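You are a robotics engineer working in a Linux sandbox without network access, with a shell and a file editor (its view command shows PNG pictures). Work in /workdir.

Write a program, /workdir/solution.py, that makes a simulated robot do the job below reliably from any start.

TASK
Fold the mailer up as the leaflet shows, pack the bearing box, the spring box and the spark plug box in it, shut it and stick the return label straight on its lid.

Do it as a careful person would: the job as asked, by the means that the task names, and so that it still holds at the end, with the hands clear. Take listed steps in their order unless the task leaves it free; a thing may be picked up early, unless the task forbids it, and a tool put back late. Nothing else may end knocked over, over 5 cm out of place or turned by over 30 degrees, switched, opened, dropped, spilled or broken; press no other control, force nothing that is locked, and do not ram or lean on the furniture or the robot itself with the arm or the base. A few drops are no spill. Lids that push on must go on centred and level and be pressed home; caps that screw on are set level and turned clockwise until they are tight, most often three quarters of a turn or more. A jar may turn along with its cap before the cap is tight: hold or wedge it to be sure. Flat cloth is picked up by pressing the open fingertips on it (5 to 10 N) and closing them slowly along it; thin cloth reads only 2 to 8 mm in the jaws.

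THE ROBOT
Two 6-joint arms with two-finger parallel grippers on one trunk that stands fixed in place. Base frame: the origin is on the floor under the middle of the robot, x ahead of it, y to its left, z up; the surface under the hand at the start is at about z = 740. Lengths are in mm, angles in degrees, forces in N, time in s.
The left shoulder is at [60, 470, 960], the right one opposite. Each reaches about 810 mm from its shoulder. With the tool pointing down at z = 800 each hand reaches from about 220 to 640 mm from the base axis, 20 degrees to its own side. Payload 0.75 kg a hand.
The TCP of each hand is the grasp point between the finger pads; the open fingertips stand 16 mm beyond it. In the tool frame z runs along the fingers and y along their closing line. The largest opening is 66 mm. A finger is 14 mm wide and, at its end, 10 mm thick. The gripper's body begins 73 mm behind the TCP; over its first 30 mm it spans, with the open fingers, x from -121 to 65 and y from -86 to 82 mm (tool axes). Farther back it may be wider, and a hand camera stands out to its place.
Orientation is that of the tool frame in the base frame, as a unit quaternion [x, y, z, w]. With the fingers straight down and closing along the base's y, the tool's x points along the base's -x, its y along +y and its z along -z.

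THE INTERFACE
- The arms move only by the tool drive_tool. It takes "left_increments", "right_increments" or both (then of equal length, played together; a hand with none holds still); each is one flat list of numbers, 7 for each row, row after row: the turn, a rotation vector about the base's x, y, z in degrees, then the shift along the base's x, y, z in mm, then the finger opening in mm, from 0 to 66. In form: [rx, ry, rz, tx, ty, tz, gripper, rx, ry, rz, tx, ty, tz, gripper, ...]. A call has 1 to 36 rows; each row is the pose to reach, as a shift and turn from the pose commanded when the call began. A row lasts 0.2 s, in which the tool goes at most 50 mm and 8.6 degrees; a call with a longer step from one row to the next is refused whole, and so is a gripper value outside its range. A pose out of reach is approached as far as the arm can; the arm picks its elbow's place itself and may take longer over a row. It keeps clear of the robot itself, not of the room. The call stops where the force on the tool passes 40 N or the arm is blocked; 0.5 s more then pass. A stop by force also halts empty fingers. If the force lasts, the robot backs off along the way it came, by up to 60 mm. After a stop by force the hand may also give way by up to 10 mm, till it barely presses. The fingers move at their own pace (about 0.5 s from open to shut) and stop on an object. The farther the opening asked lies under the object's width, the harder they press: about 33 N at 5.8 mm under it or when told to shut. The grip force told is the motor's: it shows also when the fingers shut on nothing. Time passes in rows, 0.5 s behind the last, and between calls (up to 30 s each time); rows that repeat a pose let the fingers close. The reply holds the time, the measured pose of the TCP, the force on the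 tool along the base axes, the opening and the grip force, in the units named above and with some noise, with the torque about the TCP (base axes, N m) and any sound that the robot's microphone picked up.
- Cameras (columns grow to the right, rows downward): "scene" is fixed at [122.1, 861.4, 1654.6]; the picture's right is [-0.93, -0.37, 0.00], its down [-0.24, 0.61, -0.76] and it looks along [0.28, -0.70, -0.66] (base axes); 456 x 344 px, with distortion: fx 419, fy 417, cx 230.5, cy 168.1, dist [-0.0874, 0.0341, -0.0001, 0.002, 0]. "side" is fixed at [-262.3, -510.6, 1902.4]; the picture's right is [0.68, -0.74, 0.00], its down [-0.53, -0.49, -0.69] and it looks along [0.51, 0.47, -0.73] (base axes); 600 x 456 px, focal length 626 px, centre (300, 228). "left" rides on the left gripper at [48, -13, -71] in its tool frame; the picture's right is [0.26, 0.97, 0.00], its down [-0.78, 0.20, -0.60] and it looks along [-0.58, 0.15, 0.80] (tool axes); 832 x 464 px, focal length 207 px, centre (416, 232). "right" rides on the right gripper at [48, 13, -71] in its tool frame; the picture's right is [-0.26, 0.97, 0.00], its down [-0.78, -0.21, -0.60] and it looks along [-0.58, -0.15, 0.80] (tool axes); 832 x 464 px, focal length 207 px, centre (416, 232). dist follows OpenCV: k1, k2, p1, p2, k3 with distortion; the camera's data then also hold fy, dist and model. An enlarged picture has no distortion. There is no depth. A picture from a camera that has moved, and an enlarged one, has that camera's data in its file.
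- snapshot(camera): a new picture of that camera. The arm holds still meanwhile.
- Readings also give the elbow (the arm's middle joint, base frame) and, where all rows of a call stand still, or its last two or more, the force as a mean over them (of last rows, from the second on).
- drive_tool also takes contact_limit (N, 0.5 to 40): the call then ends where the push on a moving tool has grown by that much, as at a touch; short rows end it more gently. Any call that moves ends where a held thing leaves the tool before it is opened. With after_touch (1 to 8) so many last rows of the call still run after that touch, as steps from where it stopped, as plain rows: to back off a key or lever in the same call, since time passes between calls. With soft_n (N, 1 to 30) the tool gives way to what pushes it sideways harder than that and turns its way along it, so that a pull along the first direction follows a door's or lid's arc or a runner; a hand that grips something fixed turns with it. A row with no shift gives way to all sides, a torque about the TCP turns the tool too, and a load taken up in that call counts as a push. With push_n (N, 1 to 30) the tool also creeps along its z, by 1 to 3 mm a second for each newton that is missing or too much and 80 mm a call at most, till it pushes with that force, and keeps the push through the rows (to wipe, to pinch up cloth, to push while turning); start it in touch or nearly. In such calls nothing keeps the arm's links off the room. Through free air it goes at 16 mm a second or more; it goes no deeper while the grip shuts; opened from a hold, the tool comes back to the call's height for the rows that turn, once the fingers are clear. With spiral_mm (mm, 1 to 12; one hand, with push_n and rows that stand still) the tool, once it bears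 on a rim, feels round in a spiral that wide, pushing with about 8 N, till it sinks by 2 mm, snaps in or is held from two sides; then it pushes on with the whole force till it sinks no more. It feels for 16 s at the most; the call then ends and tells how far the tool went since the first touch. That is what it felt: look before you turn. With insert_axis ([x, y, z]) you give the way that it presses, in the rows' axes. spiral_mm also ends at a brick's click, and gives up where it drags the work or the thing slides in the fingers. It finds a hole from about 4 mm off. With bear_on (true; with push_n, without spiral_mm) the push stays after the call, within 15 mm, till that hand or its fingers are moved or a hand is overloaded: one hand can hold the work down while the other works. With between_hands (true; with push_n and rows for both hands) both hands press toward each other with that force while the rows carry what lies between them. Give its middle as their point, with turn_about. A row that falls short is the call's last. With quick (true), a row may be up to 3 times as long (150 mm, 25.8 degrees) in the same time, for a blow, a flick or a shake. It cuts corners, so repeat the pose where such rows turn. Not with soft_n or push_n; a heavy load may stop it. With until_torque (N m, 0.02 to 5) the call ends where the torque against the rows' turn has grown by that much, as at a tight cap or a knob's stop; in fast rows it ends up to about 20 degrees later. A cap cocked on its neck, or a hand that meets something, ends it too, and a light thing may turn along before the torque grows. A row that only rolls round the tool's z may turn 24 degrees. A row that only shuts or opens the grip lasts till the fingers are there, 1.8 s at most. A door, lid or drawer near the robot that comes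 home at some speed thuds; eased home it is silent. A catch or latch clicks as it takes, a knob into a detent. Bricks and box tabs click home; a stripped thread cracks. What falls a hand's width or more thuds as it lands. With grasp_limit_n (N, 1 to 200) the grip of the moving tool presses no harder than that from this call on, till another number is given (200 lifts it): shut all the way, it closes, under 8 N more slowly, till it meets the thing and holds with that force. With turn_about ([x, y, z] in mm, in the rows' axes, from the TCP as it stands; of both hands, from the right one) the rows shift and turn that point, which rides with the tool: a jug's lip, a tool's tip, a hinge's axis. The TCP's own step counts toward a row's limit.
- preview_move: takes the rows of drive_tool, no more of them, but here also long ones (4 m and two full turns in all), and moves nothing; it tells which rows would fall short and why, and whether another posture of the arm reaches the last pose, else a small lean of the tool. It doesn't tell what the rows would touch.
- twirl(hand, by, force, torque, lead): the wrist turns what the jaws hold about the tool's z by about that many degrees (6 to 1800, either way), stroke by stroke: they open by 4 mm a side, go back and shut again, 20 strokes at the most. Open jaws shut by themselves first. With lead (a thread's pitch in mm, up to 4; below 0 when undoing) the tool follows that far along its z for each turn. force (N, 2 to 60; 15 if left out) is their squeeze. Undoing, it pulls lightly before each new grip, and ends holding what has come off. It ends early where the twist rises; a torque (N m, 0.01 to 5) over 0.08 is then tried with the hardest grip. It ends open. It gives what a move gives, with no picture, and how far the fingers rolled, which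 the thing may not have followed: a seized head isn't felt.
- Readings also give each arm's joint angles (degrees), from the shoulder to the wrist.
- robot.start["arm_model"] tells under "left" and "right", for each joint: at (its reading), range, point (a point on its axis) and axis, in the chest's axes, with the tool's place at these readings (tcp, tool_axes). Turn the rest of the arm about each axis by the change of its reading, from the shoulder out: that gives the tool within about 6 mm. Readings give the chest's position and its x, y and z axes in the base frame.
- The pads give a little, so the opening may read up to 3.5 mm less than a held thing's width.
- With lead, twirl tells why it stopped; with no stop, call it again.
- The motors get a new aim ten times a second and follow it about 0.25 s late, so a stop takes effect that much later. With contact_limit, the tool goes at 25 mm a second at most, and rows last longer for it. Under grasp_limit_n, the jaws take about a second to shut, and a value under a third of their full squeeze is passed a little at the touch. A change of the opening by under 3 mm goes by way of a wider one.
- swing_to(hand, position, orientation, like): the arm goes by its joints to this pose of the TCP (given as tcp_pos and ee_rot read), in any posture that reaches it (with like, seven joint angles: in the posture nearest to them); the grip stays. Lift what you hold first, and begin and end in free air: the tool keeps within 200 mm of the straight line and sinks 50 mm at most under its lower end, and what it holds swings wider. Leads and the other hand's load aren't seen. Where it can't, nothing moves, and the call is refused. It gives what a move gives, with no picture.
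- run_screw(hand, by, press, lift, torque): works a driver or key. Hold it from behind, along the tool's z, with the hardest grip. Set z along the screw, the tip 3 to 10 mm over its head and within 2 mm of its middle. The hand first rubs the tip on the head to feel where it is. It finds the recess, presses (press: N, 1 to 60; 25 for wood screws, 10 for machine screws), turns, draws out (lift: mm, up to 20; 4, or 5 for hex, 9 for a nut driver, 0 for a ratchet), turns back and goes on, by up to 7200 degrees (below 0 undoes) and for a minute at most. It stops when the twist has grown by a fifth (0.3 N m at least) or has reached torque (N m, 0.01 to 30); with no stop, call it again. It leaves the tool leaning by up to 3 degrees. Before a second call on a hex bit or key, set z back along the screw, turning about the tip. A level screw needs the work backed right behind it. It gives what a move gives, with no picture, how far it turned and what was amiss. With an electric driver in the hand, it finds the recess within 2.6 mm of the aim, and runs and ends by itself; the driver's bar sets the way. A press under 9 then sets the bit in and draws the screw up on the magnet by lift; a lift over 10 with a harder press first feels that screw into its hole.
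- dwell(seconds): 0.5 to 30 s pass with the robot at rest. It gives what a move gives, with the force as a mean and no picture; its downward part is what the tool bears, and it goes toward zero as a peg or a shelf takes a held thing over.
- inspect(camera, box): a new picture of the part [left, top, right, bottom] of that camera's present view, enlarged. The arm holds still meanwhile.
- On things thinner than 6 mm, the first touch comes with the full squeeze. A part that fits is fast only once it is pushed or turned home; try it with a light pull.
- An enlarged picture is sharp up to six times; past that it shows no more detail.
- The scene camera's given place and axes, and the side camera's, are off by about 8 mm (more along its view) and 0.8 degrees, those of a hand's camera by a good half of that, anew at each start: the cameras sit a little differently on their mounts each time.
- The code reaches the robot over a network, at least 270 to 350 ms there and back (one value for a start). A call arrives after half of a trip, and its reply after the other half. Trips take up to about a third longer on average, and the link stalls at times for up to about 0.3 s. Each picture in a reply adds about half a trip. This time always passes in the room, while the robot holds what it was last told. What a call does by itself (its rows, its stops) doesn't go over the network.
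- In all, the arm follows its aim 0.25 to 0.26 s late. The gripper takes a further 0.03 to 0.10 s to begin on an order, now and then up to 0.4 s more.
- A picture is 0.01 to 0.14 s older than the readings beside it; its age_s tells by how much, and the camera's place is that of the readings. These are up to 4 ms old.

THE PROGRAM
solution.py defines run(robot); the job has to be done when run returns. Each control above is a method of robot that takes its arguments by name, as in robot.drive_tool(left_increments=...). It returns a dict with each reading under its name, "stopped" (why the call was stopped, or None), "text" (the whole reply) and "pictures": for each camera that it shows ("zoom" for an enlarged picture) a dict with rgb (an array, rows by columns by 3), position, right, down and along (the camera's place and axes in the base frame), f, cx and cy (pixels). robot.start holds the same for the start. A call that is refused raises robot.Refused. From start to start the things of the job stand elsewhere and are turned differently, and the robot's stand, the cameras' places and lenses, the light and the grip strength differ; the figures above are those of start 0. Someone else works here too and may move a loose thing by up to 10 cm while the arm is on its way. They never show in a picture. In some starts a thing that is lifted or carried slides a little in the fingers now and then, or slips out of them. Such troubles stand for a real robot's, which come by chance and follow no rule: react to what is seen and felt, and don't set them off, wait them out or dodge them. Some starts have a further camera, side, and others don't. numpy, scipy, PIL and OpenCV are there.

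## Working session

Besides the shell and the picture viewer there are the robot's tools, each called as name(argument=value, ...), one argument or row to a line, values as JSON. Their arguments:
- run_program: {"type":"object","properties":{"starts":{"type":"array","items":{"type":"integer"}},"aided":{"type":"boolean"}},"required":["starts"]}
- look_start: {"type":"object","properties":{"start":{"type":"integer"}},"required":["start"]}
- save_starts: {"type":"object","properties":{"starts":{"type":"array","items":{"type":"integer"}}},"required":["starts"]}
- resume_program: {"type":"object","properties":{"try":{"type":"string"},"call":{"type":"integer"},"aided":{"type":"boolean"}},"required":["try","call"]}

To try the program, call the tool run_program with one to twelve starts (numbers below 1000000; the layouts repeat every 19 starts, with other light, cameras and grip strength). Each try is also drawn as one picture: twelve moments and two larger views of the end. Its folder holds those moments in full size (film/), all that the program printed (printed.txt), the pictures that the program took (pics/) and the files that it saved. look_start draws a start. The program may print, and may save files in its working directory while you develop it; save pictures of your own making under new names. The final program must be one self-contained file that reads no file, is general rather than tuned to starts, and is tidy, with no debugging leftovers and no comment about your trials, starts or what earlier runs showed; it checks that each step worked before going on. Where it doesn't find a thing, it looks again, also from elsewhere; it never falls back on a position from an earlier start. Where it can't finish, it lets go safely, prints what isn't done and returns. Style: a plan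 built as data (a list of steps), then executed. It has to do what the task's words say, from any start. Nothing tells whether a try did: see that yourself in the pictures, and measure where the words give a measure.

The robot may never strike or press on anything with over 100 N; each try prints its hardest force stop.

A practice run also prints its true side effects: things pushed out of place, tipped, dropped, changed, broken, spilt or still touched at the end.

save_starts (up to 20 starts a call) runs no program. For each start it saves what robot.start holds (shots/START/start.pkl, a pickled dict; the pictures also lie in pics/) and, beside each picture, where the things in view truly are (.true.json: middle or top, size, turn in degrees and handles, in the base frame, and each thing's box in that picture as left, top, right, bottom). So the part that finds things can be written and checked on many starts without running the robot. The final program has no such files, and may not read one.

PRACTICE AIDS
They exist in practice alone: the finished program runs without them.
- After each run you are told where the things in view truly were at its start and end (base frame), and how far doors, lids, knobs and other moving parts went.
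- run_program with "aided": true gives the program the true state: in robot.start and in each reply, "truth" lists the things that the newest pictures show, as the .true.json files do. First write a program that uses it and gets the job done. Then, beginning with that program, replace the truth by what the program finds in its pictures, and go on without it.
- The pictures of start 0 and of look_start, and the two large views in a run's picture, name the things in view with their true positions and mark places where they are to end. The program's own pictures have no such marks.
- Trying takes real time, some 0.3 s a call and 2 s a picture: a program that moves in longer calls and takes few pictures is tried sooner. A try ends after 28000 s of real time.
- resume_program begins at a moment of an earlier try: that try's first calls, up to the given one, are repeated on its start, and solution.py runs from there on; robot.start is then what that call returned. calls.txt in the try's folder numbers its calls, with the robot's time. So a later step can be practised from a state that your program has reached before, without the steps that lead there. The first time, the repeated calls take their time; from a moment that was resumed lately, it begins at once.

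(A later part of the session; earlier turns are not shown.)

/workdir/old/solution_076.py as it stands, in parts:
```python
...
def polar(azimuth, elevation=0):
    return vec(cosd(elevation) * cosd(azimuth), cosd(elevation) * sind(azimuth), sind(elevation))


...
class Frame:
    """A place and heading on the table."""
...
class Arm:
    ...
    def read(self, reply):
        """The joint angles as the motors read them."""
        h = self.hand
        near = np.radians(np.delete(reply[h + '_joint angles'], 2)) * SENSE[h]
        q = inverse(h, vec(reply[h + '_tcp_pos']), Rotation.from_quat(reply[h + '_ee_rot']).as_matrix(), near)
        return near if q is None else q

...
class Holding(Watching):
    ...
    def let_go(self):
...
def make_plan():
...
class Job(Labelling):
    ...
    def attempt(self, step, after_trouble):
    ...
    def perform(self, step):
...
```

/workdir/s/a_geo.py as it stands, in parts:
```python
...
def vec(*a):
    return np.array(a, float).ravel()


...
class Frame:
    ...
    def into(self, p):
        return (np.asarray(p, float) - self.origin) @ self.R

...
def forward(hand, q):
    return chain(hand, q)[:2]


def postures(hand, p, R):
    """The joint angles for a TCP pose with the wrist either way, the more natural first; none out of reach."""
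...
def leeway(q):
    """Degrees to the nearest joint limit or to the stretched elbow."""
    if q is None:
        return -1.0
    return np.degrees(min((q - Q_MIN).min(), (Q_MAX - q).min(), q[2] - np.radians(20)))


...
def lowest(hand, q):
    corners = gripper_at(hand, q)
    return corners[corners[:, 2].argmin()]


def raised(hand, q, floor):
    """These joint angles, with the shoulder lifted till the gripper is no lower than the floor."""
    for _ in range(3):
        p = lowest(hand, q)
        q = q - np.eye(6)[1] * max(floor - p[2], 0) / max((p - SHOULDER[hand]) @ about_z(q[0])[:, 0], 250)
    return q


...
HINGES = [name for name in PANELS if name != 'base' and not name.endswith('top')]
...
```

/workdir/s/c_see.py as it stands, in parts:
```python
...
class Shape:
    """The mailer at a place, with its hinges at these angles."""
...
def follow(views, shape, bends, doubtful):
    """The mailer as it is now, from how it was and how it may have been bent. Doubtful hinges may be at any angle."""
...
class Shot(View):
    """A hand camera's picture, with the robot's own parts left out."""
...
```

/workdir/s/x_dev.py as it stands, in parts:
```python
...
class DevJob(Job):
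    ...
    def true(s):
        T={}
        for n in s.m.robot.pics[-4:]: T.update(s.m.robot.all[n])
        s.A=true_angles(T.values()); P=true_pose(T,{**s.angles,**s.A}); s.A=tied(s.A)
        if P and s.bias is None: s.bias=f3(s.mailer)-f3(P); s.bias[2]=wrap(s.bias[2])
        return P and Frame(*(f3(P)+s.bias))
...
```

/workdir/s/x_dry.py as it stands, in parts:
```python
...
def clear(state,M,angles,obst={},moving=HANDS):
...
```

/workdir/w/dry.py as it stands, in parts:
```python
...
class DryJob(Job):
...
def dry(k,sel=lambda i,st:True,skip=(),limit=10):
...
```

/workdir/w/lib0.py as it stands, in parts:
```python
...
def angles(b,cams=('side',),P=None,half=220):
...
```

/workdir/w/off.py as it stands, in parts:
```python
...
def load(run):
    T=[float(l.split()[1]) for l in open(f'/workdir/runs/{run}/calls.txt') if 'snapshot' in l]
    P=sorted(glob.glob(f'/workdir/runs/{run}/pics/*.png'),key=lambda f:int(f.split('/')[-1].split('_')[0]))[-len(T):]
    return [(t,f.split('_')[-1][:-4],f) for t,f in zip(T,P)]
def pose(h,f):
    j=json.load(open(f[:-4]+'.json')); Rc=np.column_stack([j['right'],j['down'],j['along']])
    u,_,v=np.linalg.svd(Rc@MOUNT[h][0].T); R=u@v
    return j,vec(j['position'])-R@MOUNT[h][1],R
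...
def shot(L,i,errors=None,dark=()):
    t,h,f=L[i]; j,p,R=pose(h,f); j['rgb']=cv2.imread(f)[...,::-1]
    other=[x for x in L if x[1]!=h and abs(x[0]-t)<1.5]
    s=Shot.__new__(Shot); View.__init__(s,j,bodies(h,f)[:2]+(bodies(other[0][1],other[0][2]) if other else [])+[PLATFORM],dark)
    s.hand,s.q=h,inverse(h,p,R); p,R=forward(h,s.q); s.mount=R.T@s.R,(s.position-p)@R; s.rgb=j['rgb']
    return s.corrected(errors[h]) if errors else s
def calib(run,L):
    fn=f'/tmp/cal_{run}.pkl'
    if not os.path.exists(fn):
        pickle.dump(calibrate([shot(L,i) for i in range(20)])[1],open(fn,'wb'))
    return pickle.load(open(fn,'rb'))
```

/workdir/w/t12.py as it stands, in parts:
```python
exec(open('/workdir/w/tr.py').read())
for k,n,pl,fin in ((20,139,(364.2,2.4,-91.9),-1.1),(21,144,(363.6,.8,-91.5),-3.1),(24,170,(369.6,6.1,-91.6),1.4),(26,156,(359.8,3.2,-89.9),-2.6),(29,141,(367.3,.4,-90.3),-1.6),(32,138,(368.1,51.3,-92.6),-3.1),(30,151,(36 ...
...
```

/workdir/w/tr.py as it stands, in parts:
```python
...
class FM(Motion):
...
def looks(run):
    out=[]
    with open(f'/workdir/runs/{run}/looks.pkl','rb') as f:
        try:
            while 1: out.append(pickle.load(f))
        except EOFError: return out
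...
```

```bash
cd /workdir; cat w/off.py; cat w/t15.py; sed -n 1,110p s/a_geo.py; cat s/x_dev.py | head -120
```

```text
# offline replay of the program's pictures: off.load(run) -> list of (time, hand, picture)
import sys,glob,json,pickle,os
exec(open(os.environ.get('SOL','/workdir/solution.py')).read())
MOUNT={}
for h,s in (('left',-1),('right',1)):
    j=json.load(open(f'/workdir/start0/pics/000_{h}.json')); st=pickle.load(open('/workdir/shots/0/start.pkl','rb'))
    R=Rotation.from_quat(st[h+'_ee_rot']).as_matrix(); pic=st['pictures'][h]
    MOUNT[h]=R.T@np.column_stack([pic['right'],pic['down'],pic['along']]),(vec(pic['position'])-st[h+'_tcp_pos'])@R
def load(run):
    T=[float(l.split()[1]) for l in open(f'/workdir/runs/{run}/calls.txt') if 'snapshot' in l]
    P=sorted(glob.glob(f'/workdir/runs/{run}/pics/*.png'),key=lambda f:int(f.split('/')[-1].split('_')[0]))[-len(T):]
    return [(t,f.split('_')[-1][:-4],f) for t,f in zip(T,P)]
def pose(h,f):
    j=json.load(open(f[:-4]+'.json')); Rc=np.column_stack([j['right'],j['down'],j['along']])
    u,_,v=np.linalg.svd(Rc@MOUNT[h][0].T); R=u@v
    return j,vec(j['position'])-R@MOUNT[h][1],R
def bodies(h,f,opening=66):
    j,p,R=pose(h,f); q=inverse(h,p,R); p,R,joints,_=chain(h,q); cube=block(*[(-42,42)]*3)
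    return [p+(part+Z*TIP)@R.T for part in gripper_parts(opening)]+[np.vstack([joints[i]+cube,joints[i+1]+cube]) for i in (1,2)]
def shot(L,i,errors=None,dark=()):
    t,h,f=L[i]; j,p,R=pose(h,f); j['rgb']=cv2.imread(f)[...,::-1]
    other=[x for x in L if x[1]!=h and abs(x[0]-t)<1.5]
    s=Shot.__new__(Shot); View.__init__(s,j,bodies(h,f)[:2]+(bodies(other[0][1],other[0][2]) if other else [])+[PLATFORM],dark)
    s.hand,s.q=h,inverse(h,p,R); p,R=forward(h,s.q); s.mount=R.T@s.R,(s.position-p)@R; s.rgb=j['rgb']
    return s.corrected(errors[h]) if errors else s
def calib(run,L):
    fn=f'/tmp/cal_{run}.pkl'
    if not os.path.exists(fn):
        pickle.dump(calibrate([shot(L,i) for i in range(20)])[1],open(fn,'wb'))
    return pickle.load(open(fn,'rb'))
exec(open('/workdir/w/off.py').read())
ims=[]
for run in sys.argv[1:]:
    L=load(run); E=calib(run,L); k=0
    for i,(t,h,f) in enumerate(L):
        j=pose(h,f)[0]
        if t>1500 and h=='left' and abs(j['position'][2]-1040)<25 and j['along'][2]<-.85 and L[i-1][0]<t-1.5 and (i+1==len(L) or L[i+1][0]>t+1.5) and abs(j['position'][1])<110:
            k+=1
            if k>1 and i+1<len(L): continue
            v=shot(L,i,E); ims.append(cv2.cvtColor((v.like['paper']*127+128).astype(np.uint8),cv2.COLOR_GRAY2BGR)[20:250,335:495].copy()); cv2.putText(ims[-1],run[9:],(2,16),0,.5,(0,255,0),2)
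while len(ims)%10: ims.append(ims[0]*0)
cv2.imwrite('/tmp/a.png',np.vstack([np.hstack(ims[i:i+10]) for i in range(0,len(ims),10)]))
import copy
import functools
import itertools
import re

import cv2
import numpy as np
from scipy.optimize import least_squares
from scipy.spatial import ConvexHull
from scipy.spatial.distance import cdist
from scipy.spatial.transform import Rotation

HANDS = ('left', 'right')
TABLE = 740.0
X, Y, Z = np.eye(3)


class Failed(Exception):
    """A step did not come off."""


# ---------------------------------------------------------------- geometry

def vec(*a):
    return np.array(a, float).ravel()


def unit(v):
    v = np.asarray(v, float)
    return v / np.linalg.norm(v)


def sind(a):
    return np.sin(np.radians(a))


def cosd(a):
    return np.cos(np.radians(a))


def wrap(a, period=360):
    return (a + period / 2) % period - period / 2


def turn(rotvec):
    """Matrix of a rotation vector in degrees."""
    return cv2.Rodrigues(np.radians(np.asarray(rotvec, float)))[0]


def rotvec(R):
    return np.degrees(Rotation.from_matrix(R).as_rotvec())


def aim(body, camera):
    """Tool axes, from the way from fingertips to wrist and the side that the camera is on."""
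    z = -unit(body)
    x = unit(vec(camera) - z * (z @ vec(camera)))
    return np.column_stack([x, np.cross(z, x), z])


def lean(x, y):
    """The direction that leans from the vertical by these angles toward x and y."""
    return unit([np.tan(np.radians(x)), np.tan(np.radians(y)), 1])


def polar(azimuth, elevation=0):
    return vec(cosd(elevation) * cosd(azimuth), cosd(elevation) * sind(azimuth), sind(elevation))


def slant(azimuth, elevation, roll, side=1):
    """Tool axes with the wrist that way from the fingertips and the camera below, or their mirror image."""
    return aim(polar(azimuth, elevation) * (side, 1, 1), -Z) @ turn(Z * roll * side)


class Frame:
    """A place and heading on the table."""

    def __init__(self, x=0, y=0, yaw=0, z=TABLE):
        self.origin, self.yaw, self.R = vec(x, y, z), yaw, turn(Z * yaw)

    def out(self, p):
        return self.origin + np.asarray(p, float) @ self.R.T

    def into(self, p):
        return (np.asarray(p, float) - self.origin) @ self.R

    def moved(self, x=0, y=0, yaw=0, z=0):
        """The frame that lies at this place and heading in this one."""
        x, y, z = self.out((x, y, z))
        return Frame(x, y, self.yaw + yaw, z)


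WORLD = Frame(z=0)


# ---------------------------------------------------------------- the arms

TIP, FINGER, FLANK = 16.0, 9.0, 0.27
SHOULDER = {'left': vec(60, 470, 960), 'right': vec(60, -470, 960)}
SENSE = {'left': vec(-1, 1, 1, -1, 1, -1), 'right': np.ones(6)}
UPPER_ARM, FOREARM, HAND = vec(59.55, 0, 300), 300.0, 199.8
Q_MIN = np.radians([-175, -104, 2, -175, -105, -175])
Q_MAX = np.radians([175, 70, 178, 175, 126, 175])
STIFFNESS = vec(180, 260, 500, 70, 280, 10)


def about_y(a):
    c, s = np.cos(a), np.sin(a)
    return np.array([[c, 0, s], [0, 1, 0], [-s, 0, c]])


# ---- dev harness
import pickle, sys, os, glob
np.set_printoptions(precision=1, suppress=True, linewidth=200)
TN={'front wall':'front','back wall':'back','lid':'lid','tuck flap':'tuck'}
for _h in HANDS: TN.update({f'{_h} {a}':f'{_h} {b}' for a,b in (('outer wall','outer'),('wall top','top'),('inner wall','inner'),('front ear','front ear'),('back ear','back ear'),('lid wing','wing'))})
def true_angles(T): return {TN[t['name'][7:]]:t['now'] for t in T if 'now' in t and t['name'][7:] in TN}
def tied(A):
    A=dict(A)
    for h in HANDS:
        t,i=A.pop(h+' top',None),A.pop(h+' inner',None)
        if t is not None and i is not None: A[h+' inner']=(t+i)/2
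    return A
def short(A): return ' '.join(f"{''.join(w[0] for w in n.split()) if ' ' in n else n}={a:.0f}" for n,a in A.items() if abs(a)>=1.5)
def true_pose(T,angles):
    m=T.get('mailer'); src,dst=([(0,0)],[m['centre'][:2]]) if m else ([],[]); pl=fold_up(angles)
    for t in T.values():
        n=TN.get(t['name'][7:])
        if n and n.split()[-1] in('outer','inner','top','front','back','lid'):
            R,tt=pl[n]; o=PANELS[n][3]; c=(o.min(0)+o.max(0))/2
            if n.endswith('inner'): c[0]=np.sign(c[0])*204.3
            src.append((R@c+tt)[:2]); dst.append(t['centre'][:2])
    if len(src)<3: return None
    a,b=np.array(src)@[1,1j],np.array(dst)@[1,1j]; z=((b-b.mean())*np.conj(a-a.mean())).sum(); z/=abs(z); o=b.mean()-z*a.mean()
    return Frame(o.real,o.imag,np.degrees(np.angle(z)))
def f3(F): return np.r_[F.origin[:2],F.yaw]
def log(*a):
    with open('log.txt','a') as f: print(*a,file=f)
class Spy:
    "the robot, recording"
    def __init__(s,r): s.r=r; s.Refused=r.Refused; s.start=r.start; s.T={}; s.new={}; s.n=0; s.pics=[]; s.all={}; os.makedirs('v',exist_ok=True)
    def __getattr__(s,n):
        def f(**k):
            r=getattr(s.r,n)(**k)
            if n in('snapshot','inspect'):
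                T={t['name']:t for t in r.get('truth',[])}; s.T.update(T); s.new.update(T); s.all[s.n]=T; p=dict(r['pictures'][k['camera'] if n=='snapshot' else 'zoom']); p['png']=cv2.imencode('.png',p.pop('rgb')[:,:,::-1])[1]
                pickle.dump(dict(pic=p,hand=k['camera'],truth=T,reply=s.last,step=s.job.i,errors=s.job.errors),open(f'v/{s.n:03d}.pkl','wb')); s.pics.append(s.n); s.n+=1
            else:
                s.last={a:b for a,b in r.items() if a not in('pictures','arm_model','truth')}
                x=[l for l in r['text'].split('\n') if l and not l.startswith(('left_','right_','chest','time','stops so')) and 'joints allow' not in l and 'of its own' not in l]
                if x: log(f"      t{r['time']:.0f}",*x)
            return r
        return f
KEEP=('errors','mailer','label','leaflet','angles','boxes','held','bias','label_grip','A','locked','loads')
Motion.measured=lambda m,h: m.arms[h].tips(m.arms[h].read(m.reply)+m.arms[h].offset)
class DevJob(Job):
    i=-1; bias=None; label_grip=None; A={}
    def go(s,frame=None,carrying=False,**keys):
        try: Job.go(s,frame,carrying,**keys)
        finally:
            F=frame or s.mailer
            if s.i>0: log(f"        t{s.m.reply['time']:.0f}",*[f"{h[0]}{F.into(s.m.measured(h)[0]).round().astype(int).tolist()} e{(F.R.T@(s.m.measured(h)[0]-s.m.arms[h].tips()[0])).round().astype(int).tolist()}".replace(', ',',')+(f" g{s.m.opening(h):.0f}" if s.m.opening(h)>1 else '')+f" F{np.linalg.norm(s.m.reply[h+'_force']):.0f}" for h in keys])
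    def sight_label(s,views,place,*a):
        r=Job.sight_label(s,views,place,*a); t=s.m.robot.new.get('return label'); log('    label',s.m.robot.n-1,r,*([t['centre'],t.get('yaw'),t.get('tilt'),'place',f3(place)] if t else [])); return r
    def look(s,*a): s.m.robot.pics=[]; return Job.look(s,*a)
    def shoot(s,*h): s.m.robot.new={}; return Job.shoot(s,*h)
    def true(s):
        T={}
        for n in s.m.robot.pics[-4:]: T.update(s.m.robot.all[n])
        s.A=true_angles(T.values()); P=true_pose(T,{**s.angles,**s.A}); s.A=tied(s.A)
        if P and s.bias is None: s.bias=f3(s.mailer)-f3(P); s.bias[2]=wrap(s.bias[2])
        return P and Frame(*(f3(P)+s.bias))
    def track(s,bends,doubtful):
        before=(f3(s.mailer),dict(s.angles)); ok=Job.track(s,bends,doubtful); P=s.true(); m=s.m.robot.new.get('mailer',{})
        with open('looks.pkl','ab') as f: pickle.dump(dict(step=s.i,pics=s.m.robot.pics,bends=bends,doubtful=list(doubtful),before=before,pose=P and f3(P),angles=dict(s.A),got=(f3(s.mailer),dict(s.angles)),held=s.held,tilt=m.get('tilt')),f)
        e=f3(s.mailer)-f3(P or s.mailer); e[2]=wrap(e[2]); E={n:s.angles[n]-a for n,a in s.A.items()}; bad={n:d for n,d in E.items() if abs(d)>10}
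        log(f"    look{s.m.robot.pics}",'' if ok else 'UNSEEN',f3(s.mailer),short(s.angles),f"TILT {m['tilt']}" if m.get('tilt') else '','ERR',e,short({n:d for n,d in E.items() if abs(d)>3}))
        if P and (bad or not ok or abs(e).max()>4):
            print('TRACK',s.i,s.m.robot.pics,ok,e,short(bad))
            if TRUTH: s.mailer=P; s.angles={**s.angles,**bends,**s.A}; return True
        return ok
    def probe(s,tag='',only='',print=print):
        r=s.m.robot.snapshot(camera='scene'); A=true_angles(r['truth'])
        print(tag,' '.join(f"{''.join(w[0] for w in n.split())}={a:.1f}" for n,a in sorted(A.items()) if any(w in n for w in only.split(','))),*[f"{h[0]}{s.mailer.into(s.m.measured(h)[0])} g{s.m.opening(h):.1f} F{s.mailer.R.T@s.m.reply[h+'_force']}" for h in s.free_hands()],*[l for l in s.m.reply['text'].split('\n') if 'heard' in l]); return A
    def find_box(s,name,views):
        r=Job.find_box(s,name,views); t=s.m.robot.new.get(name); F=s.boxes[name]
        log('    box',s.m.robot.pics[-2:],name,f3(F),round(r,2),*([(F.origin[:2]-t['centre'][:2]).round(),round(wrap(F.yaw-t['yaw'],90)),'z',t['foot_top_z'],'tilt',t['tilt']] if t else [])); return r
def dev(st):
    if st.action is not Job.survey: st.action=getattr(DevJob,st.action.__name__)
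    return st
_cal=calibrate
def calibrate(shots):
    global align; _al=align
    def align(*a): r=_al(*a); log('hits',(r[2]*100).astype(int)); return r
    try: return _cal(shots)
    finally: align=_al
def run(robot):
    sp=Spy(robot); sp.last={a:b for a,b in robot.start.items() if a not in('pictures','arm_model','truth')}; j=sp.job=DevJob(Motion(sp)); plan=make_plan()
    if FROM>=0:
        S=pickle.load(open(f'/workdir/runs/{RESUME[:3]}_{os.getcwd().split("_")[-1]}/state{FROM}.pkl','rb')); sp.last=S['last']
        for k,v in S['job'].items(): setattr(j,k,Frame(*v[1:]) if type(v)==tuple and v[0]=='F' else v)
        j.boxes={n:Frame(*v) for n,v in j.boxes.items()}
        for h in HANDS: j.m.arms[h].__dict__.update(S['arms'][h])
    if 'experiment' in globals(): j.i=FROM; return experiment(j,plan)
    for j.i,st in list(enumerate(plan))[max(FROM,0):TO]:
        d={k:getattr(j,k) for k in KEEP}; d['boxes']={n:f3(F) for n,F in d['boxes'].items()}
        pickle.dump(dict(time=j.m.reply['time'],last=sp.last,job={k:('F',*f3(v),v.origin[2]) if isinstance(v,Frame) else v for k,v in d.items()},arms={h:a.__dict__ for h,a in j.m.arms.items()}),open(f'state{j.i}.pkl','wb'))
        log(f"== {j.i} t{j.m.reply['time']:.0f}",st.what)
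        try:
            j.perform(dev(st))
            if j.i==0: j.true(); log('survey',j.bias,j.errors,f3(j.leaflet),f3(j.label))
        except Failed as e: print('FAILED',j.i,st.what,e,'|',short(j.angles)); log('FAILED',e); break
        if j.tries: print(j.i,st.what,'tries',j.tries+1)
    else:
        print('END',short(j.angles))
    j.finish()
    for cam in ('side','scene'):
        if cam in robot.start['pictures'] or FROM>=0:
            try: sp.snapshot(camera=cam)
            except robot.Refused: pass
```

```bash
cd /workdir
cat > w/t16.py <<'E'
exec(open('/workdir/w/dry.py').read())
import copy as cp
k=int(sys.argv[1]); steps=list(map(int,sys.argv[2:]))
j=DryJob(k); plan=make_plan(); j.m.limit=-99
def f3(F): return np.r_[F.origin[:2],F.yaw]
for i,st in enumerate(plan):
    if i==0: j.errors=True; continue
    st.tries=1; j.step=st
    if i in steps:
        out=[]
        for d in (50,100):
          for a in range(0,360,45):
            j2=cp.deepcopy(j); j2.m.shots=[]; j2.m.robot=Rb
            try:
                if j2.held!=st.hold or not st.hold: j2.let_go()
                else: out=['held']; break
                j2.mailer=Frame(*(j2.mailer.origin+polar(a)*d)[:2],j2.mailer.yaw); j2.fresh=False
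                j2.attempt(st,False); 
            except Failed as e: out.append(f'{d}@{a}')
        print(i,st.what,f3(j.mailer),out,flush=True)
    j.perform(st); j.m.shots=[]
E
(timeout 560 python3 w/t16.py 0 28 29 30 > /tmp/d1.txt 2>&1 &  timeout 560 python3 w/t16.py 0 31 32 33 35 36 > /tmp/d2.txt 2>&1 & timeout 560 python3 w/t16.py 0 5 8 10 12 13 16 17 20 24 > /tmp/d3.txt 2>&1; wait); cat /tmp/d[123].txt; nproc
```

```text
28 pack the bearing box [370.  20. -92.] ['100@270', '100@315']
29 pack the spring box [370.  20. -92.] ['100@45', '100@90', '100@270', '100@315']
30 pack the spark plug box [370.  20. -92.] ['100@270', '100@315']
31 fold the right wing in [370.  20. -92.] []
32 fold the left wing in [370.  20. -92.] []
33 crease the tuck [370.  20. -92.] ['100@0', '100@270', '100@315']
35 stick the label on [370.  20. -92.] ['100@270', '100@315']
36 press the label down [370.  20. -92.] ['50@315', '100@0', '100@270', '100@315']
5 lift the lid end [355.4  48.4 -69.3] ['50@45', '50@90', '100@0', '100@45', '100@90']
8 lift the front edge [355.4  48.4 -69.3] []
10 fold the back wall up [355.4  48.4 -69.3] []
12 lay the tray square [355.4  48.4 -69.3] []
13 fold the right front ear in [370.  20. -92.] []
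16 bring the tray to the middle [370.  20. -92.] ['held']
17 fold the left front ear in [370.  20. -92.] []
20 stand the back wall upright [370.  20. -92.] ['held']
24 stand the back wall upright [370.  20. -92.] []
2
```

```bash
cd /workdir; awk '$2>1470 && $2<1570' runs/076_start86/calls.txt | cut -c1-200; head -3 runs/076_start86/calls.txt; ls runs/076_start86/film; ls runs/070_start30 | head -60
```

```text
470 1471.9 s drive_tool
471 1473.3 s dwell
472 1473.7 s snapshot
473 1474.3 s snapshot
474 1481.7 s drive_tool
475 1483.1 s dwell
476 1483.5 s snapshot
477 1484.1 s snapshot
478 1490.8 s drive_tool
479 1496.8 s drive_tool
480 1498.2 s dwell
481 1498.5 s snapshot
482 1505.1 s drive_tool
483 1506.5 s dwell
484 1506.9 s snapshot
485 1508.9 s drive_tool
486 1510.2 s dwell
487 1510.6 s snapshot
488 1515.0 s drive_tool
489 1516.9 s drive_tool
490 1523.9 s drive_tool
491 1527.4 s drive_tool
492 1528.8 s dwell
493 1529.2 s snapshot
494 1532.1 s drive_tool
495 1536.0 s drive_tool
496 1537.4 s dwell
497 1537.7 s snapshot
498 1541.2 s drive_tool
499 1549.3 s drive_tool
500 1550.6 s dwell
501 1551.0 s snapshot
502 1551.7 s snapshot
503 1557.9 s drive_tool
504 1562.6 s drive_tool
505 1568.0 s drive_tool
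506 1569.7 s drive_tool
1 1.0 s swing_to
2 2.1 s swing_to
3 5.8 s drive_tool
00_0s.png
01_62s.png
02_116s.png
03_201s.png
04_281s.png
05_454s.png
06_644s.png
07_967s.png
08_1132s.png
09_1404s.png
10_1648s.png
11_2029s.png
calls.txt
film
film.png
log.txt
looks.pkl
pics
printed.txt
solution.py
state0.pkl
state1.pkl
state10.pkl
state11.pkl
state12.pkl
state13.pkl
state14.pkl
state15.pkl
state16.pkl
state17.pkl
state18.pkl
state19.pkl
state2.pkl
state20.pkl
state21.pkl
state22.pkl
state23.pkl
state24.pkl
state25.pkl
state26.pkl
state27.pkl
state28.pkl
state29.pkl
state3.pkl
state30.pkl
state31.pkl
state32.pkl
state33.pkl
state34.pkl
state4.pkl
state5.pkl
state6.pkl
state7.pkl
state8.pkl
state9.pkl
v
```

```bash
cd /workdir; cat w/pp.py; python3 w/pp.py 076_start86 3 0.62 1483 1552; grep -n "look\|==" runs/070_start30/log.txt | tail -22 | cut -c1-220
```

```text
# pp.py run cols scale t0 t1 : program's own pictures between two times
import cv2,glob,sys,numpy as np
run,cols,sc,t0,t1=sys.argv[1],int(sys.argv[2]),*map(float,sys.argv[3:6]); ims=[]
T=[float(l.split()[1]) for l in open(f'/workdir/runs/{run}/calls.txt') if 'snapshot' in l]
P=sorted(glob.glob(f'/workdir/runs/{run}/pics/*.png'),key=lambda f:int(f.split('/')[-1].split('_')[0]))[-len(T):]
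for t,f in zip(T,P):
    if t0<=t<=t1:
        im=cv2.resize(cv2.imread(f)[0:400,176:656],None,fx=sc,fy=sc,interpolation=cv2.INTER_CUBIC); cv2.putText(im,f"{t:.0f}s "+f.split('/')[-1][:-4],(4,20),0,.6,(0,255,0),2); ims.append(im)
while len(ims)%cols: ims.append(ims[0]*0)
cv2.imwrite('/tmp/a.png',np.vstack([np.hstack(ims[i:i+cols]) for i in range(0,len(ims),cols)]))
258:== 28 t1352 pack the spark plug box
260:    look[117, 118]  [364.7  18.7 -90.7] front=89 back=86 lo=90 li=90 lfe=90 lbe=90 ro=90 ri=90 rfe=90 rbe=90  ERR [-1.1 -0.8  0.1] 
273:== 29 t1405 fold the right wing in
275:    look[123, 124]  [364.7  19.1 -90.7] front=89 back=86 lo=90 li=90 lfe=90 lbe=90 ro=90 ri=90 rfe=90 rbe=90  ERR [-1.2 -0.5  0. ] 
279:    look[125, 126]  [365.3  19.3 -90.6] front=91 back=86 lo=90 li=90 lfe=90 lbe=90 ro=90 ri=90 rfe=90 rbe=90  ERR [ 0.6 -0.1 -0.3] 
284:    look[127, 128]  [366.5  21.3 -90. ] front=91 back=90 lo=90 li=90 lfe=90 lbe=90 ro=90 ri=90 rfe=90 rbe=90 rw=93  ERR [ 0.1  0.7 -0.2] 
285:== 30 t1480 fold the left wing in
288:    look[129, 130]  [365.4  20.4 -89.6] front=89 back=90 lo=90 li=90 lfe=90 lbe=90 ro=90 ri=90 rfe=90 rbe=90 rw=93  ERR [-1.1 -0.   0.1] rw=-4
292:    look[131, 132]  [364.9  18.8 -89.5] front=89 back=90 lo=90 li=90 lfe=90 lbe=90 ro=90 ri=90 rfe=90 rbe=90 rw=94  ERR [ 0.8 -1.2  0.5] rw=-4
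297:    look[133, 134]  [364.5  17.6 -89.8] front=89 back=90 lo=90 li=90 lfe=90 lbe=90 lw=93 ro=90 ri=90 rfe=90 rbe=90 rw=94  ERR [ 0.3 -1.5  0.2] rw=-3
298:== 31 t1571 crease the tuck
301:    look[135, 136]  [362.6  18.9 -90.1] front=89 back=90 lo=90 li=90 lfe=90 lbe=90 lw=92 ro=90 ri=90 rfe=90 rbe=90 rw=94  ERR [-1.5 -0.5 -0. ] rw=-3
305:    look[137, 138]  [364.2  18.2 -89.9] front=89 back=90 lo=90 li=90 lfe=90 lbe=90 lw=92 ro=90 ri=90 rfe=90 rbe=90 rw=94  ERR [ 0.1 -1.7  0.1] 
311:    look[139, 140]  [364.2  19.  -90. ] front=89 back=89 lid=5 tuck=50 lo=90 li=90 lfe=90 lbe=90 lw=92 ro=90 ri=90 rfe=90 rbe=90 rw=94  ERR [-0.2 -1.1 -0.3] lid=3
312:== 32 t1651 shut the lid
320:    look[141, 142]  [364.9  18.8 -89.8] front=92 back=88 lid=94 tuck=89 lo=90 li=90 lfe=90 lbe=90 lw=92 ro=90 ri=90 rfe=90 rbe=90 rw=94  ERR [ 0.  -1.4  0. ] tuck=4
321:== 33 t1706 stick the label on
324:    look[143, 144]  [364.2  19.9 -89.8] front=93 back=87 lid=97 tuck=89 lo=90 li=90 lfe=90 lbe=90 lw=92 ro=90 ri=90 rfe=90 rbe=90 rw=95  ERR [-0.9 -0.7 -0.3] 
335:    look[148, 149]  [364.9  18.9 -89.8] front=92 back=88 lid=97 tuck=89 lo=90 li=90 lfe=90 lbe=90 lw=92 ro=90 ri=90 rfe=90 rbe=90 rw=95  ERR [-0.2 -1.7 -0.3] 
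348:== 34 t1804 press the label down
350:    look[152, 153]  [318.5 -11.9 -84.7] front=92 back=89 lid=94 tuck=89 lo=90 li=90 lfe=90 lbe=90 lw=92 ro=90 ri=90 rfe=90 rbe=90 rw=95  ERR [-0.8 -0.1 -0.2] lid=8
354:    look[155, 156]  [318.5 -12.  -84.5] front=94 back=89 lid=94 tuck=89 lo=90 li=90 lfe=90 lbe=90 lw=92 ro=90 ri=90 rfe=90 rbe=90 rw=95  ERR [-0.8 -0.2  0.1] 
```

View /tmp/a.png

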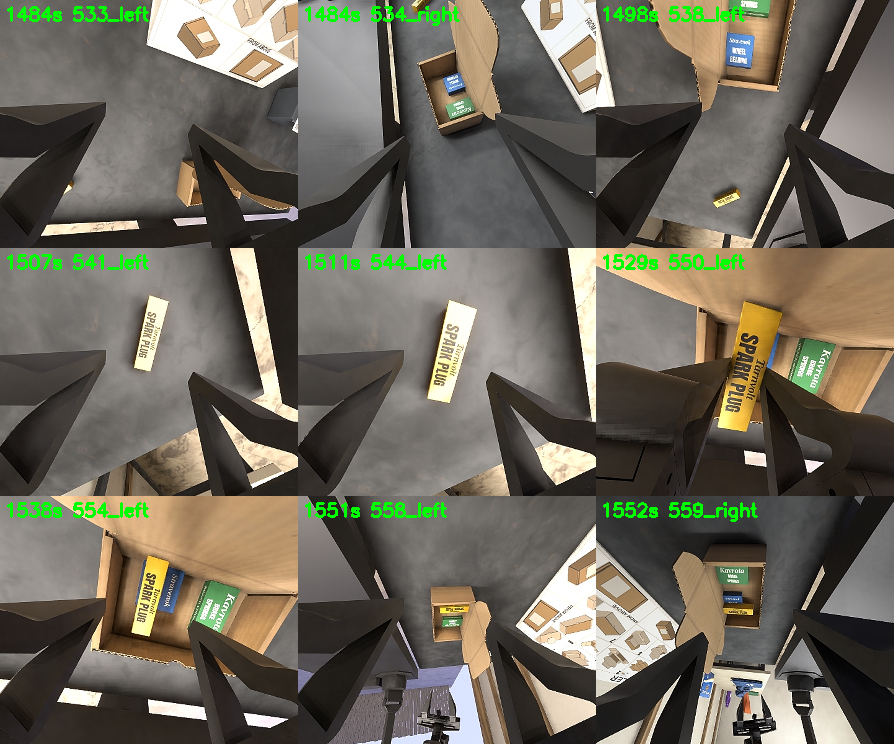

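```bash
cd /workdir; sed -n 110,326p s/a_geo.py | grep -n "def \|^[A-Z_]* =" ; sed -n '/^def postures/,/^def droop/p;/^def lowest/,/^$/p;/^def raised/,/^# ---/p' s/a_geo.py | head -90
cat > w/t17.py <<'E'
exec(open('/workdir/w/off.py').read())
exec(open('/workdir/s/x_dry.py').read())
run='076_start86'; L=load(run)
idx={int(f.split('/')[-1].split('_')[0]):i for i,(t,h,f) in enumerate(L)}
A=dict.fromkeys(HINGES,0.); A.update({k:90 for k in HINGES if k.split()[-1] in('front','outer','inner','ear')}); A['back']=87
M=Frame(370,20,-92)
def path(a,b):
    _,p0,R0=pose('left',L[idx[a]][2]); _,p1,R1=pose('left',L[idx[b]][2])
    print(a,b,p0,p1)
    for q0 in postures('left',p0,R0):
      for q1 in postures('left',p1,R1):
        if min(leeway(q0),leeway(q1))<0: continue
        n=int(np.degrees(abs(q1 - q0) * vec(0.25, 0.25, 0.2, 0.14, 0.16, 0.13)).max() * 1.3) + 2
        worst={}
        for t in np.arange(1,n+1)/n:
            q=raised('left', q0 + (q1 - q0) * t, lowest('left', q0)[2] * (1 - t) + lowest('left', q1)[2] * t)
            for k,d in clear({'left':(q,66)},M,A).items():
                if d<worst.get(k,(15,))[0] and k[1]!='joint': worst[k]=(round(d),round(t,2),M.into(forward('left',q)[0]).round())
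        print(np.degrees(q0).round(),np.degrees(q1).round(),round(leeway(q0)),round(leeway(q1)),n*.2,worst)
path(533,538); path(538,541)
E
python3 w/t17.py
```

```text
3:def about_z(a):
8:def chain(hand, q):
24:def forward(hand, q):
28:def postures(hand, p, R):
45:def inverse(hand, p, R, near=None):
50:def leeway(q):
57:def droop(hand, q):
74:def give(hand, q, force):
80:def block(x, y, z):
84:def gripper_parts(opening):
94:GRIPPER = np.vstack(gripper_parts(30))
97:def faces(corners):
101:def distance(points, bodies):
106:def filled(parts):
113:def gripper_points(opening):
117:def gripper_at(hand, q):
122:def lowest(hand, q):
127:def raised(hand, q, floor):
137:def mirrored(half):
141:def make_panels():
171:CARD = 3.0
172:SIDE = {'left': -1, 'right': 1}
173:OTHER = {'left': 'right', 'right': 'left'}
174:PANELS = make_panels()
177:HINGES = [name for name in PANELS if name != 'base' and not name.endswith('top')]
180:def bend_of(name, angles):
185:def fold_up(angles):
196:def pave(outline, step):
205:FACES = {name: pave(outline, 2) - Z * CARD / 2 for name, (*_, outline) in PANELS.items()}
206:SHUT_FINGERS = faces(np.vstack(gripper_parts(0)[:2]))
209:def stand_off(p, R, points, way):
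def postures(hand, p, R):
    """The joint angles for a TCP pose with the wrist either way, the more natural first; none out of reach."""
    w = p - R[:, 2] * HAND - SHOULDER[hand]
    upper, crook = np.linalg.norm(UPPER_ARM), np.arctan2(UPPER_ARM[0], UPPER_ARM[2])
    c = (w @ w - upper ** 2 - FOREARM ** 2) / (2 * upper * FOREARM)
    if abs(c) > 1:
        return []
    waist, bend = np.arctan2(w[1], w[0]), np.arccos(c)
    shoulder = (np.arctan2(np.hypot(w[0], w[1]), w[2]) - crook
                - np.arctan2(FOREARM * np.sin(bend), upper + FOREARM * c))
    W = (about_z(waist) @ about_y(shoulder + bend + crook)).T @ R
    options = [vec(waist, shoulder, bend + crook, np.arctan2(s * W[1, 2], s * W[0, 2]),
                   s * np.arccos(np.clip(W[2, 2], -1, 1)), np.arctan2(s * W[2, 1], -s * W[2, 0]))
               for s in (1, -1)]
    return sorted(options, key=lambda q: abs(q[3]) + 0.3 * abs(q[5]) + 9 * (leeway(q) < 5))


def inverse(hand, p, R, near=None):
    """Joint angles for a TCP pose, or None out of reach."""
    return min(postures(hand, p, R), key=lambda q: 0 if near is None else abs(q - near).sum(), default=None)


def leeway(q):
    """Degrees to the nearest joint limit or to the stretched elbow."""
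    if q is None:
        return -1.0
    return np.degrees(min((q - Q_MIN).min(), (Q_MAX - q).min(), q[2] - np.radians(20)))


def droop(hand, q):
def lowest(hand, q):
    corners = gripper_at(hand, q)
    return corners[corners[:, 2].argmin()]

def raised(hand, q, floor):
    """These joint angles, with the shoulder lifted till the gripper is no lower than the floor."""
    for _ in range(3):
        p = lowest(hand, q)
        q = q - np.eye(6)[1] * max(floor - p[2], 0) / max((p - SHOULDER[hand]) @ about_z(q[0])[:, 0], 250)
    return q


# ---------------------------------------------------------------- the mailer
533 538 [467.1 300.3 987. ] [317.6 112.6 989.1]
[-22.   1. 108.  -2.  43. 155.] [ -52.    8.   95.   -7.   63. -139.] 20 36 10.200000000000001 {}
[-22.   1. 108.  -2.  43. 155.] [-52.   8.  95. 173. -63.  41.] 20 2 6.6000000000000005 {}
538 541 [317.6 112.6 989.1] [338.6 427.2 864.1]
[ -52.    8.   95.   -7.   63. -139.] [  1.   7. 125. -16.  62. -36.] 36 53 3.8000000000000003 {}
[ -52.    8.   95.   -7.   63. -139.] [  1.   7. 125. 164. -62. 144.] 36 11 9.8 {}
[-52.   8.  95. 173. -63.  41.] [  1.   7. 125. -16.  62. -36.] 2 53 7.2 {}
[-52.   8.  95. 173. -63.  41.] [  1.   7. 125. 164. -62. 144.] 2 11 3.8000000000000003 {}
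```

```bash
cd /workdir; ls runs | grep "^07[456]" | while read r; do echo -n "$r:$(ls runs/$r/pics 2>/dev/null | wc -l) "; done; echo
cat > w/t18.py <<'E'
exec(open('/workdir/w/off.py').read())
np.set_printoptions(precision=1, suppress=True, linewidth=200)
def f3(F): return np.r_[F.origin[:2],F.yaw]
OPEN=dict.fromkeys(HINGES,0.); OPEN.update({k:90 for k in HINGES if k.split()[-1] in('front','outer','inner','ear')}); OPEN['back']=88
SHUT=dict.fromkeys(HINGES,90.); SHUT.update(back=88,lid=93)
rng=np.random.default_rng(0)
for run in sys.argv[1:]:
    L=load(run); E=calib(run,L); J=[pose(h,f)[0] for t,h,f in L]
    tops=[i for i,(t,h,f) in enumerate(L) if t>1500 and h=='left' and abs(J[i]['position'][2]-1040)<25 and J[i]['along'][2]<-.85 and L[i-1][0]<t-1.5 and (i+1==len(L) or L[i+1][0]>t+1.5) and abs(J[i]['position'][1])<110]
    tops=[i for i in tops if L[i][0]>L[-1][0]-260]
    i=tops[0]
    # the last two-hand look before
    k=max(k for k in range(i) if L[k][1]=='right' and L[k][0]-L[k-1][0]<1.2 and J[k]['position'][2]<1120)
    V=[shot(L,k-1,E),shot(L,k,E)]
    sh,seen=follow(V,Shape(Frame(370,20,-92),SHUT),{},())
    v=shot(L,i,E)
    s2,seen2=follow([v],sh,{},())
    out=[]
    for d in (15,30,60,100):
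        P=Frame(*(sh.place.origin+polar(rng.uniform(0,360))*d)[:2],sh.place.yaw+rng.normal()*3)
        s3,seen3=follow([v],Shape(P,sh.angles),{},()); out.append(f"{np.linalg.norm(s3.place.origin-P.origin):.0f}/{seen3:.2f}")
    print(run,f3(sh.place),round(seen,2),'top',f3(s2.place)-f3(sh.place),round(seen2,2),out,flush=True)
E
timeout 550 python3 w/t18.py 076_start{76,77,78,79,80,81,86,87,90,92,108,113}
```

```text
074_start57:324 074_start58:326 074_start59:306 074_start60:310 074_start61:298 074_start62:324 074_start63:328 074_start64:322 074_start65:294 074_start66:310 074_start67:316 074_start68:326 075_start69:306 075_start70:296 075_start71:374 075_start72:312 075_start73:308 075_start74:314 075_start75:338 075_start88:306 075_start89:296 075_start91:312 075_start93:334 075_start94:316 076_start108:314 076_start113:314 076_start76:306 076_start77:302 076_start78:298 076_start79:312 076_start80:294 076_start81:312 076_start86:324 076_start87:322 076_start90:322 076_start92:300 
076_start76 [365.8  19.  -91.6] 0.78 top [ 0.   0.8 -0.1] 0.71 ['16/0.71', '30/0.73', '61/0.71', '101/0.71']
076_start77 [365.1  22.1 -91.3] 0.8 top [ 0.8 -0.2 -0. ] 0.78 ['16/0.77', '29/0.77', '59/0.77', '10/0.54']
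076_start78 [367.9  21.9 -93.2] 0.81 top [ 0.4  0.5 -0.2] 0.77 ['15/0.78', '30/0.76', '60/0.73', '101/0.75']
076_start79 [367.9  68.7 -91.7] 0.73 top [ 1.1  0.7 -0.3] 0.76 ['16/0.76', '29/0.75', '61/0.74', '101/0.74']
076_start80 [372.1  29.6 -91. ] 0.77 top [ 4.  -0.2 -0.1] 0.7 ['16/0.66', '34/0.71', '64/0.65', '96/0.69']
076_start81 [365.3  19.1 -93.7] 0.8 top [ 0.1  0.1 -0.2] 0.82 ['15/0.81', '30/0.81', '60/0.80', '8/0.28']
076_start86 [357.9 -29.6 -89.3] 0.77 top [ 1.5 -1.1 -0. ] 0.72 ['13/0.71', '30/0.69', '57/0.72', '148/0.35']
076_start87 [365.5  22.  -90.3] 0.78 top [ 1.   0.4 -0.4] 0.83 ['16/0.82', '29/0.82', '62/0.82', '41/0.37']
076_start90 [368.6  19.2 -92.5] 0.81 top [-0.1 -0.3 -0.1] 0.71 ['15/0.72', '30/0.71', '34/0.28', '100/0.72']
076_start92 [370.4  20.9 -91.6] 0.78 top [-0.2  0.6 -0.2] 0.76 ['15/0.78', '30/0.76', '60/0.81', '100/0.76']
076_start108 [368.6  75.4 -90.8] 0.81 top [ 1.9 -0.4 -0.1] 0.76 ['15/0.77', '32/0.75', '62/0.75', '87/0.21']
076_start113 [373.3  23.7 -94.4] 0.8 top [ 0.2 -0.7 -0.1] 0.79 ['15/0.80', '29/0.79', '60/0.79', '100/0.79']
```

```bash
cd /workdir; cat w/tr.py; for r in runs/073_*; do echo -n "$r:$(ls $r/v | wc -l) "; done
```

```text
import glob,pickle,sys,time
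for f in sorted(glob.glob('/workdir/s/[a-w]_*.py')): exec(open(f).read())
np.set_printoptions(precision=1, suppress=True, linewidth=200)
def short(A): return ' '.join(f"{''.join(w[0] for w in n.split()) if ' ' in n else n}={a:.0f}" for n,a in A.items() if abs(a)>=1.5)
def f3(F): return np.r_[F.origin[:2],F.yaw]
class FM(Motion):
    def __init__(s,d):
        s.arms={h:Arm(h) for h in HANDS}; s.reply=d['reply']; s.robot=s; s.d=d
    def snapshot(s,camera): p=dict(s.d['pic']); p['rgb']=cv2.imdecode(p['png'],1)[:,:,::-1]; return {'pictures':{camera:p}}
def load(run,n):
    d=pickle.load(open(f'/workdir/runs/{run}/v/{n:03d}.pkl','rb')); v=Shot(FM(d),d['hand']); v.bgr=cv2.imdecode(d['pic']['png'],1); v.truth=d['truth']
    return v.corrected(d['errors'][d['hand']]) if d['errors'] else v
def looks(run):
    out=[]
    with open(f'/workdir/runs/{run}/looks.pkl','rb') as f:
        try:
            while 1: out.append(pickle.load(f))
        except EOFError: return out
def overlay(v,shape,sc=2,box=None,col=(0,255,0)):
    im=v.bgr.copy(); im[v.clear==0]//=2; im=cv2.resize(im,None,fx=sc,fy=sc,interpolation=cv2.INTER_CUBIC)
    _,_,uv,_,_,on=shape.rim(v)
    for p,o in zip(uv,on): cv2.circle(im,tuple((((p+.5)*sc-.5)*16).astype(int)),16,(255,0,255) if o else col,-1,cv2.LINE_AA,4)
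    x0,y0,x1,y1=box or (200,0,640,300)
    return im[y0*sc:y1*sc,x0*sc:x1*sc]
def mont(ims,cols,f='/tmp/a.png'):
    while len(ims)%cols: ims.append(ims[0]*0)
    cv2.imwrite(f,np.vstack([np.hstack(ims[i:i+cols]) for i in range(0,len(ims),cols)]))
runs/073_start38:153 runs/073_start41:161 runs/073_start43:164 runs/073_start44:153 runs/073_start46:141 runs/073_start47:152 runs/073_start50:161 runs/073_start52:168 runs/073_start53:162 runs/073_start54:166 runs/073_start55:148 runs/073_start56:159 
```

```bash
cd /workdir; cat > w/t19.py <<'E'
exec(open('/workdir/w/tr.py').read().replace("Shot(FM(d),d['hand'])","Shot(FM(d),d['hand'],())"))
rng=np.random.default_rng(1)
for run in sys.argv[1:]:
    Ls=[l for l in looks(run) if not l['bends']]
    out=[]; bad=0; n=0; t=time.time()
    for l in Ls[::2]:
        V=[load(run,k) for k in l['pics']]; true=Frame(*l['got'][0])
        for d in (70,100):
            P=Frame(*(true.origin+polar(rng.uniform(0,360))*d)[:2],true.yaw+rng.normal()*8)
            s,seen=follow(V,Shape(P,l['before'][1]),{},()); e=np.linalg.norm(s.place.origin-true.origin); n+=1
            da=max(abs(s.angles[h]-l['got'][1][h]) for h in HINGES)
            if e>5 or seen<.55 or da>10: bad+=1; out.append(f"s{l['step']}{'h' if l['held'] else ''} d{d} e{e:.0f} {seen:.2f} da{da:.0f}")
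    print(run,bad,'of',n,round(time.time()-t),out,flush=True)
E
(timeout 570 python3 w/t19.py 073_start38 073_start41 073_start43 > /tmp/d1.txt 2>&1 & timeout 570 python3 w/t19.py 073_start50 073_start53 073_start56 > /tmp/d2.txt 2>&1; wait); cat /tmp/d1.txt /tmp/d2.txt
```

```text
073_start38 1 of 32 38 ['s10h d100 e105 0.13 da1']
073_start41 1 of 30 41 ['s31h d100 e100 0.24 da2']
073_start43 1 of 32 32 ['s31 d100 e307 0.50 da0']
073_start50 0 of 30 35 []
073_start53 0 of 32 45 []
073_start56 0 of 32 27 []
```

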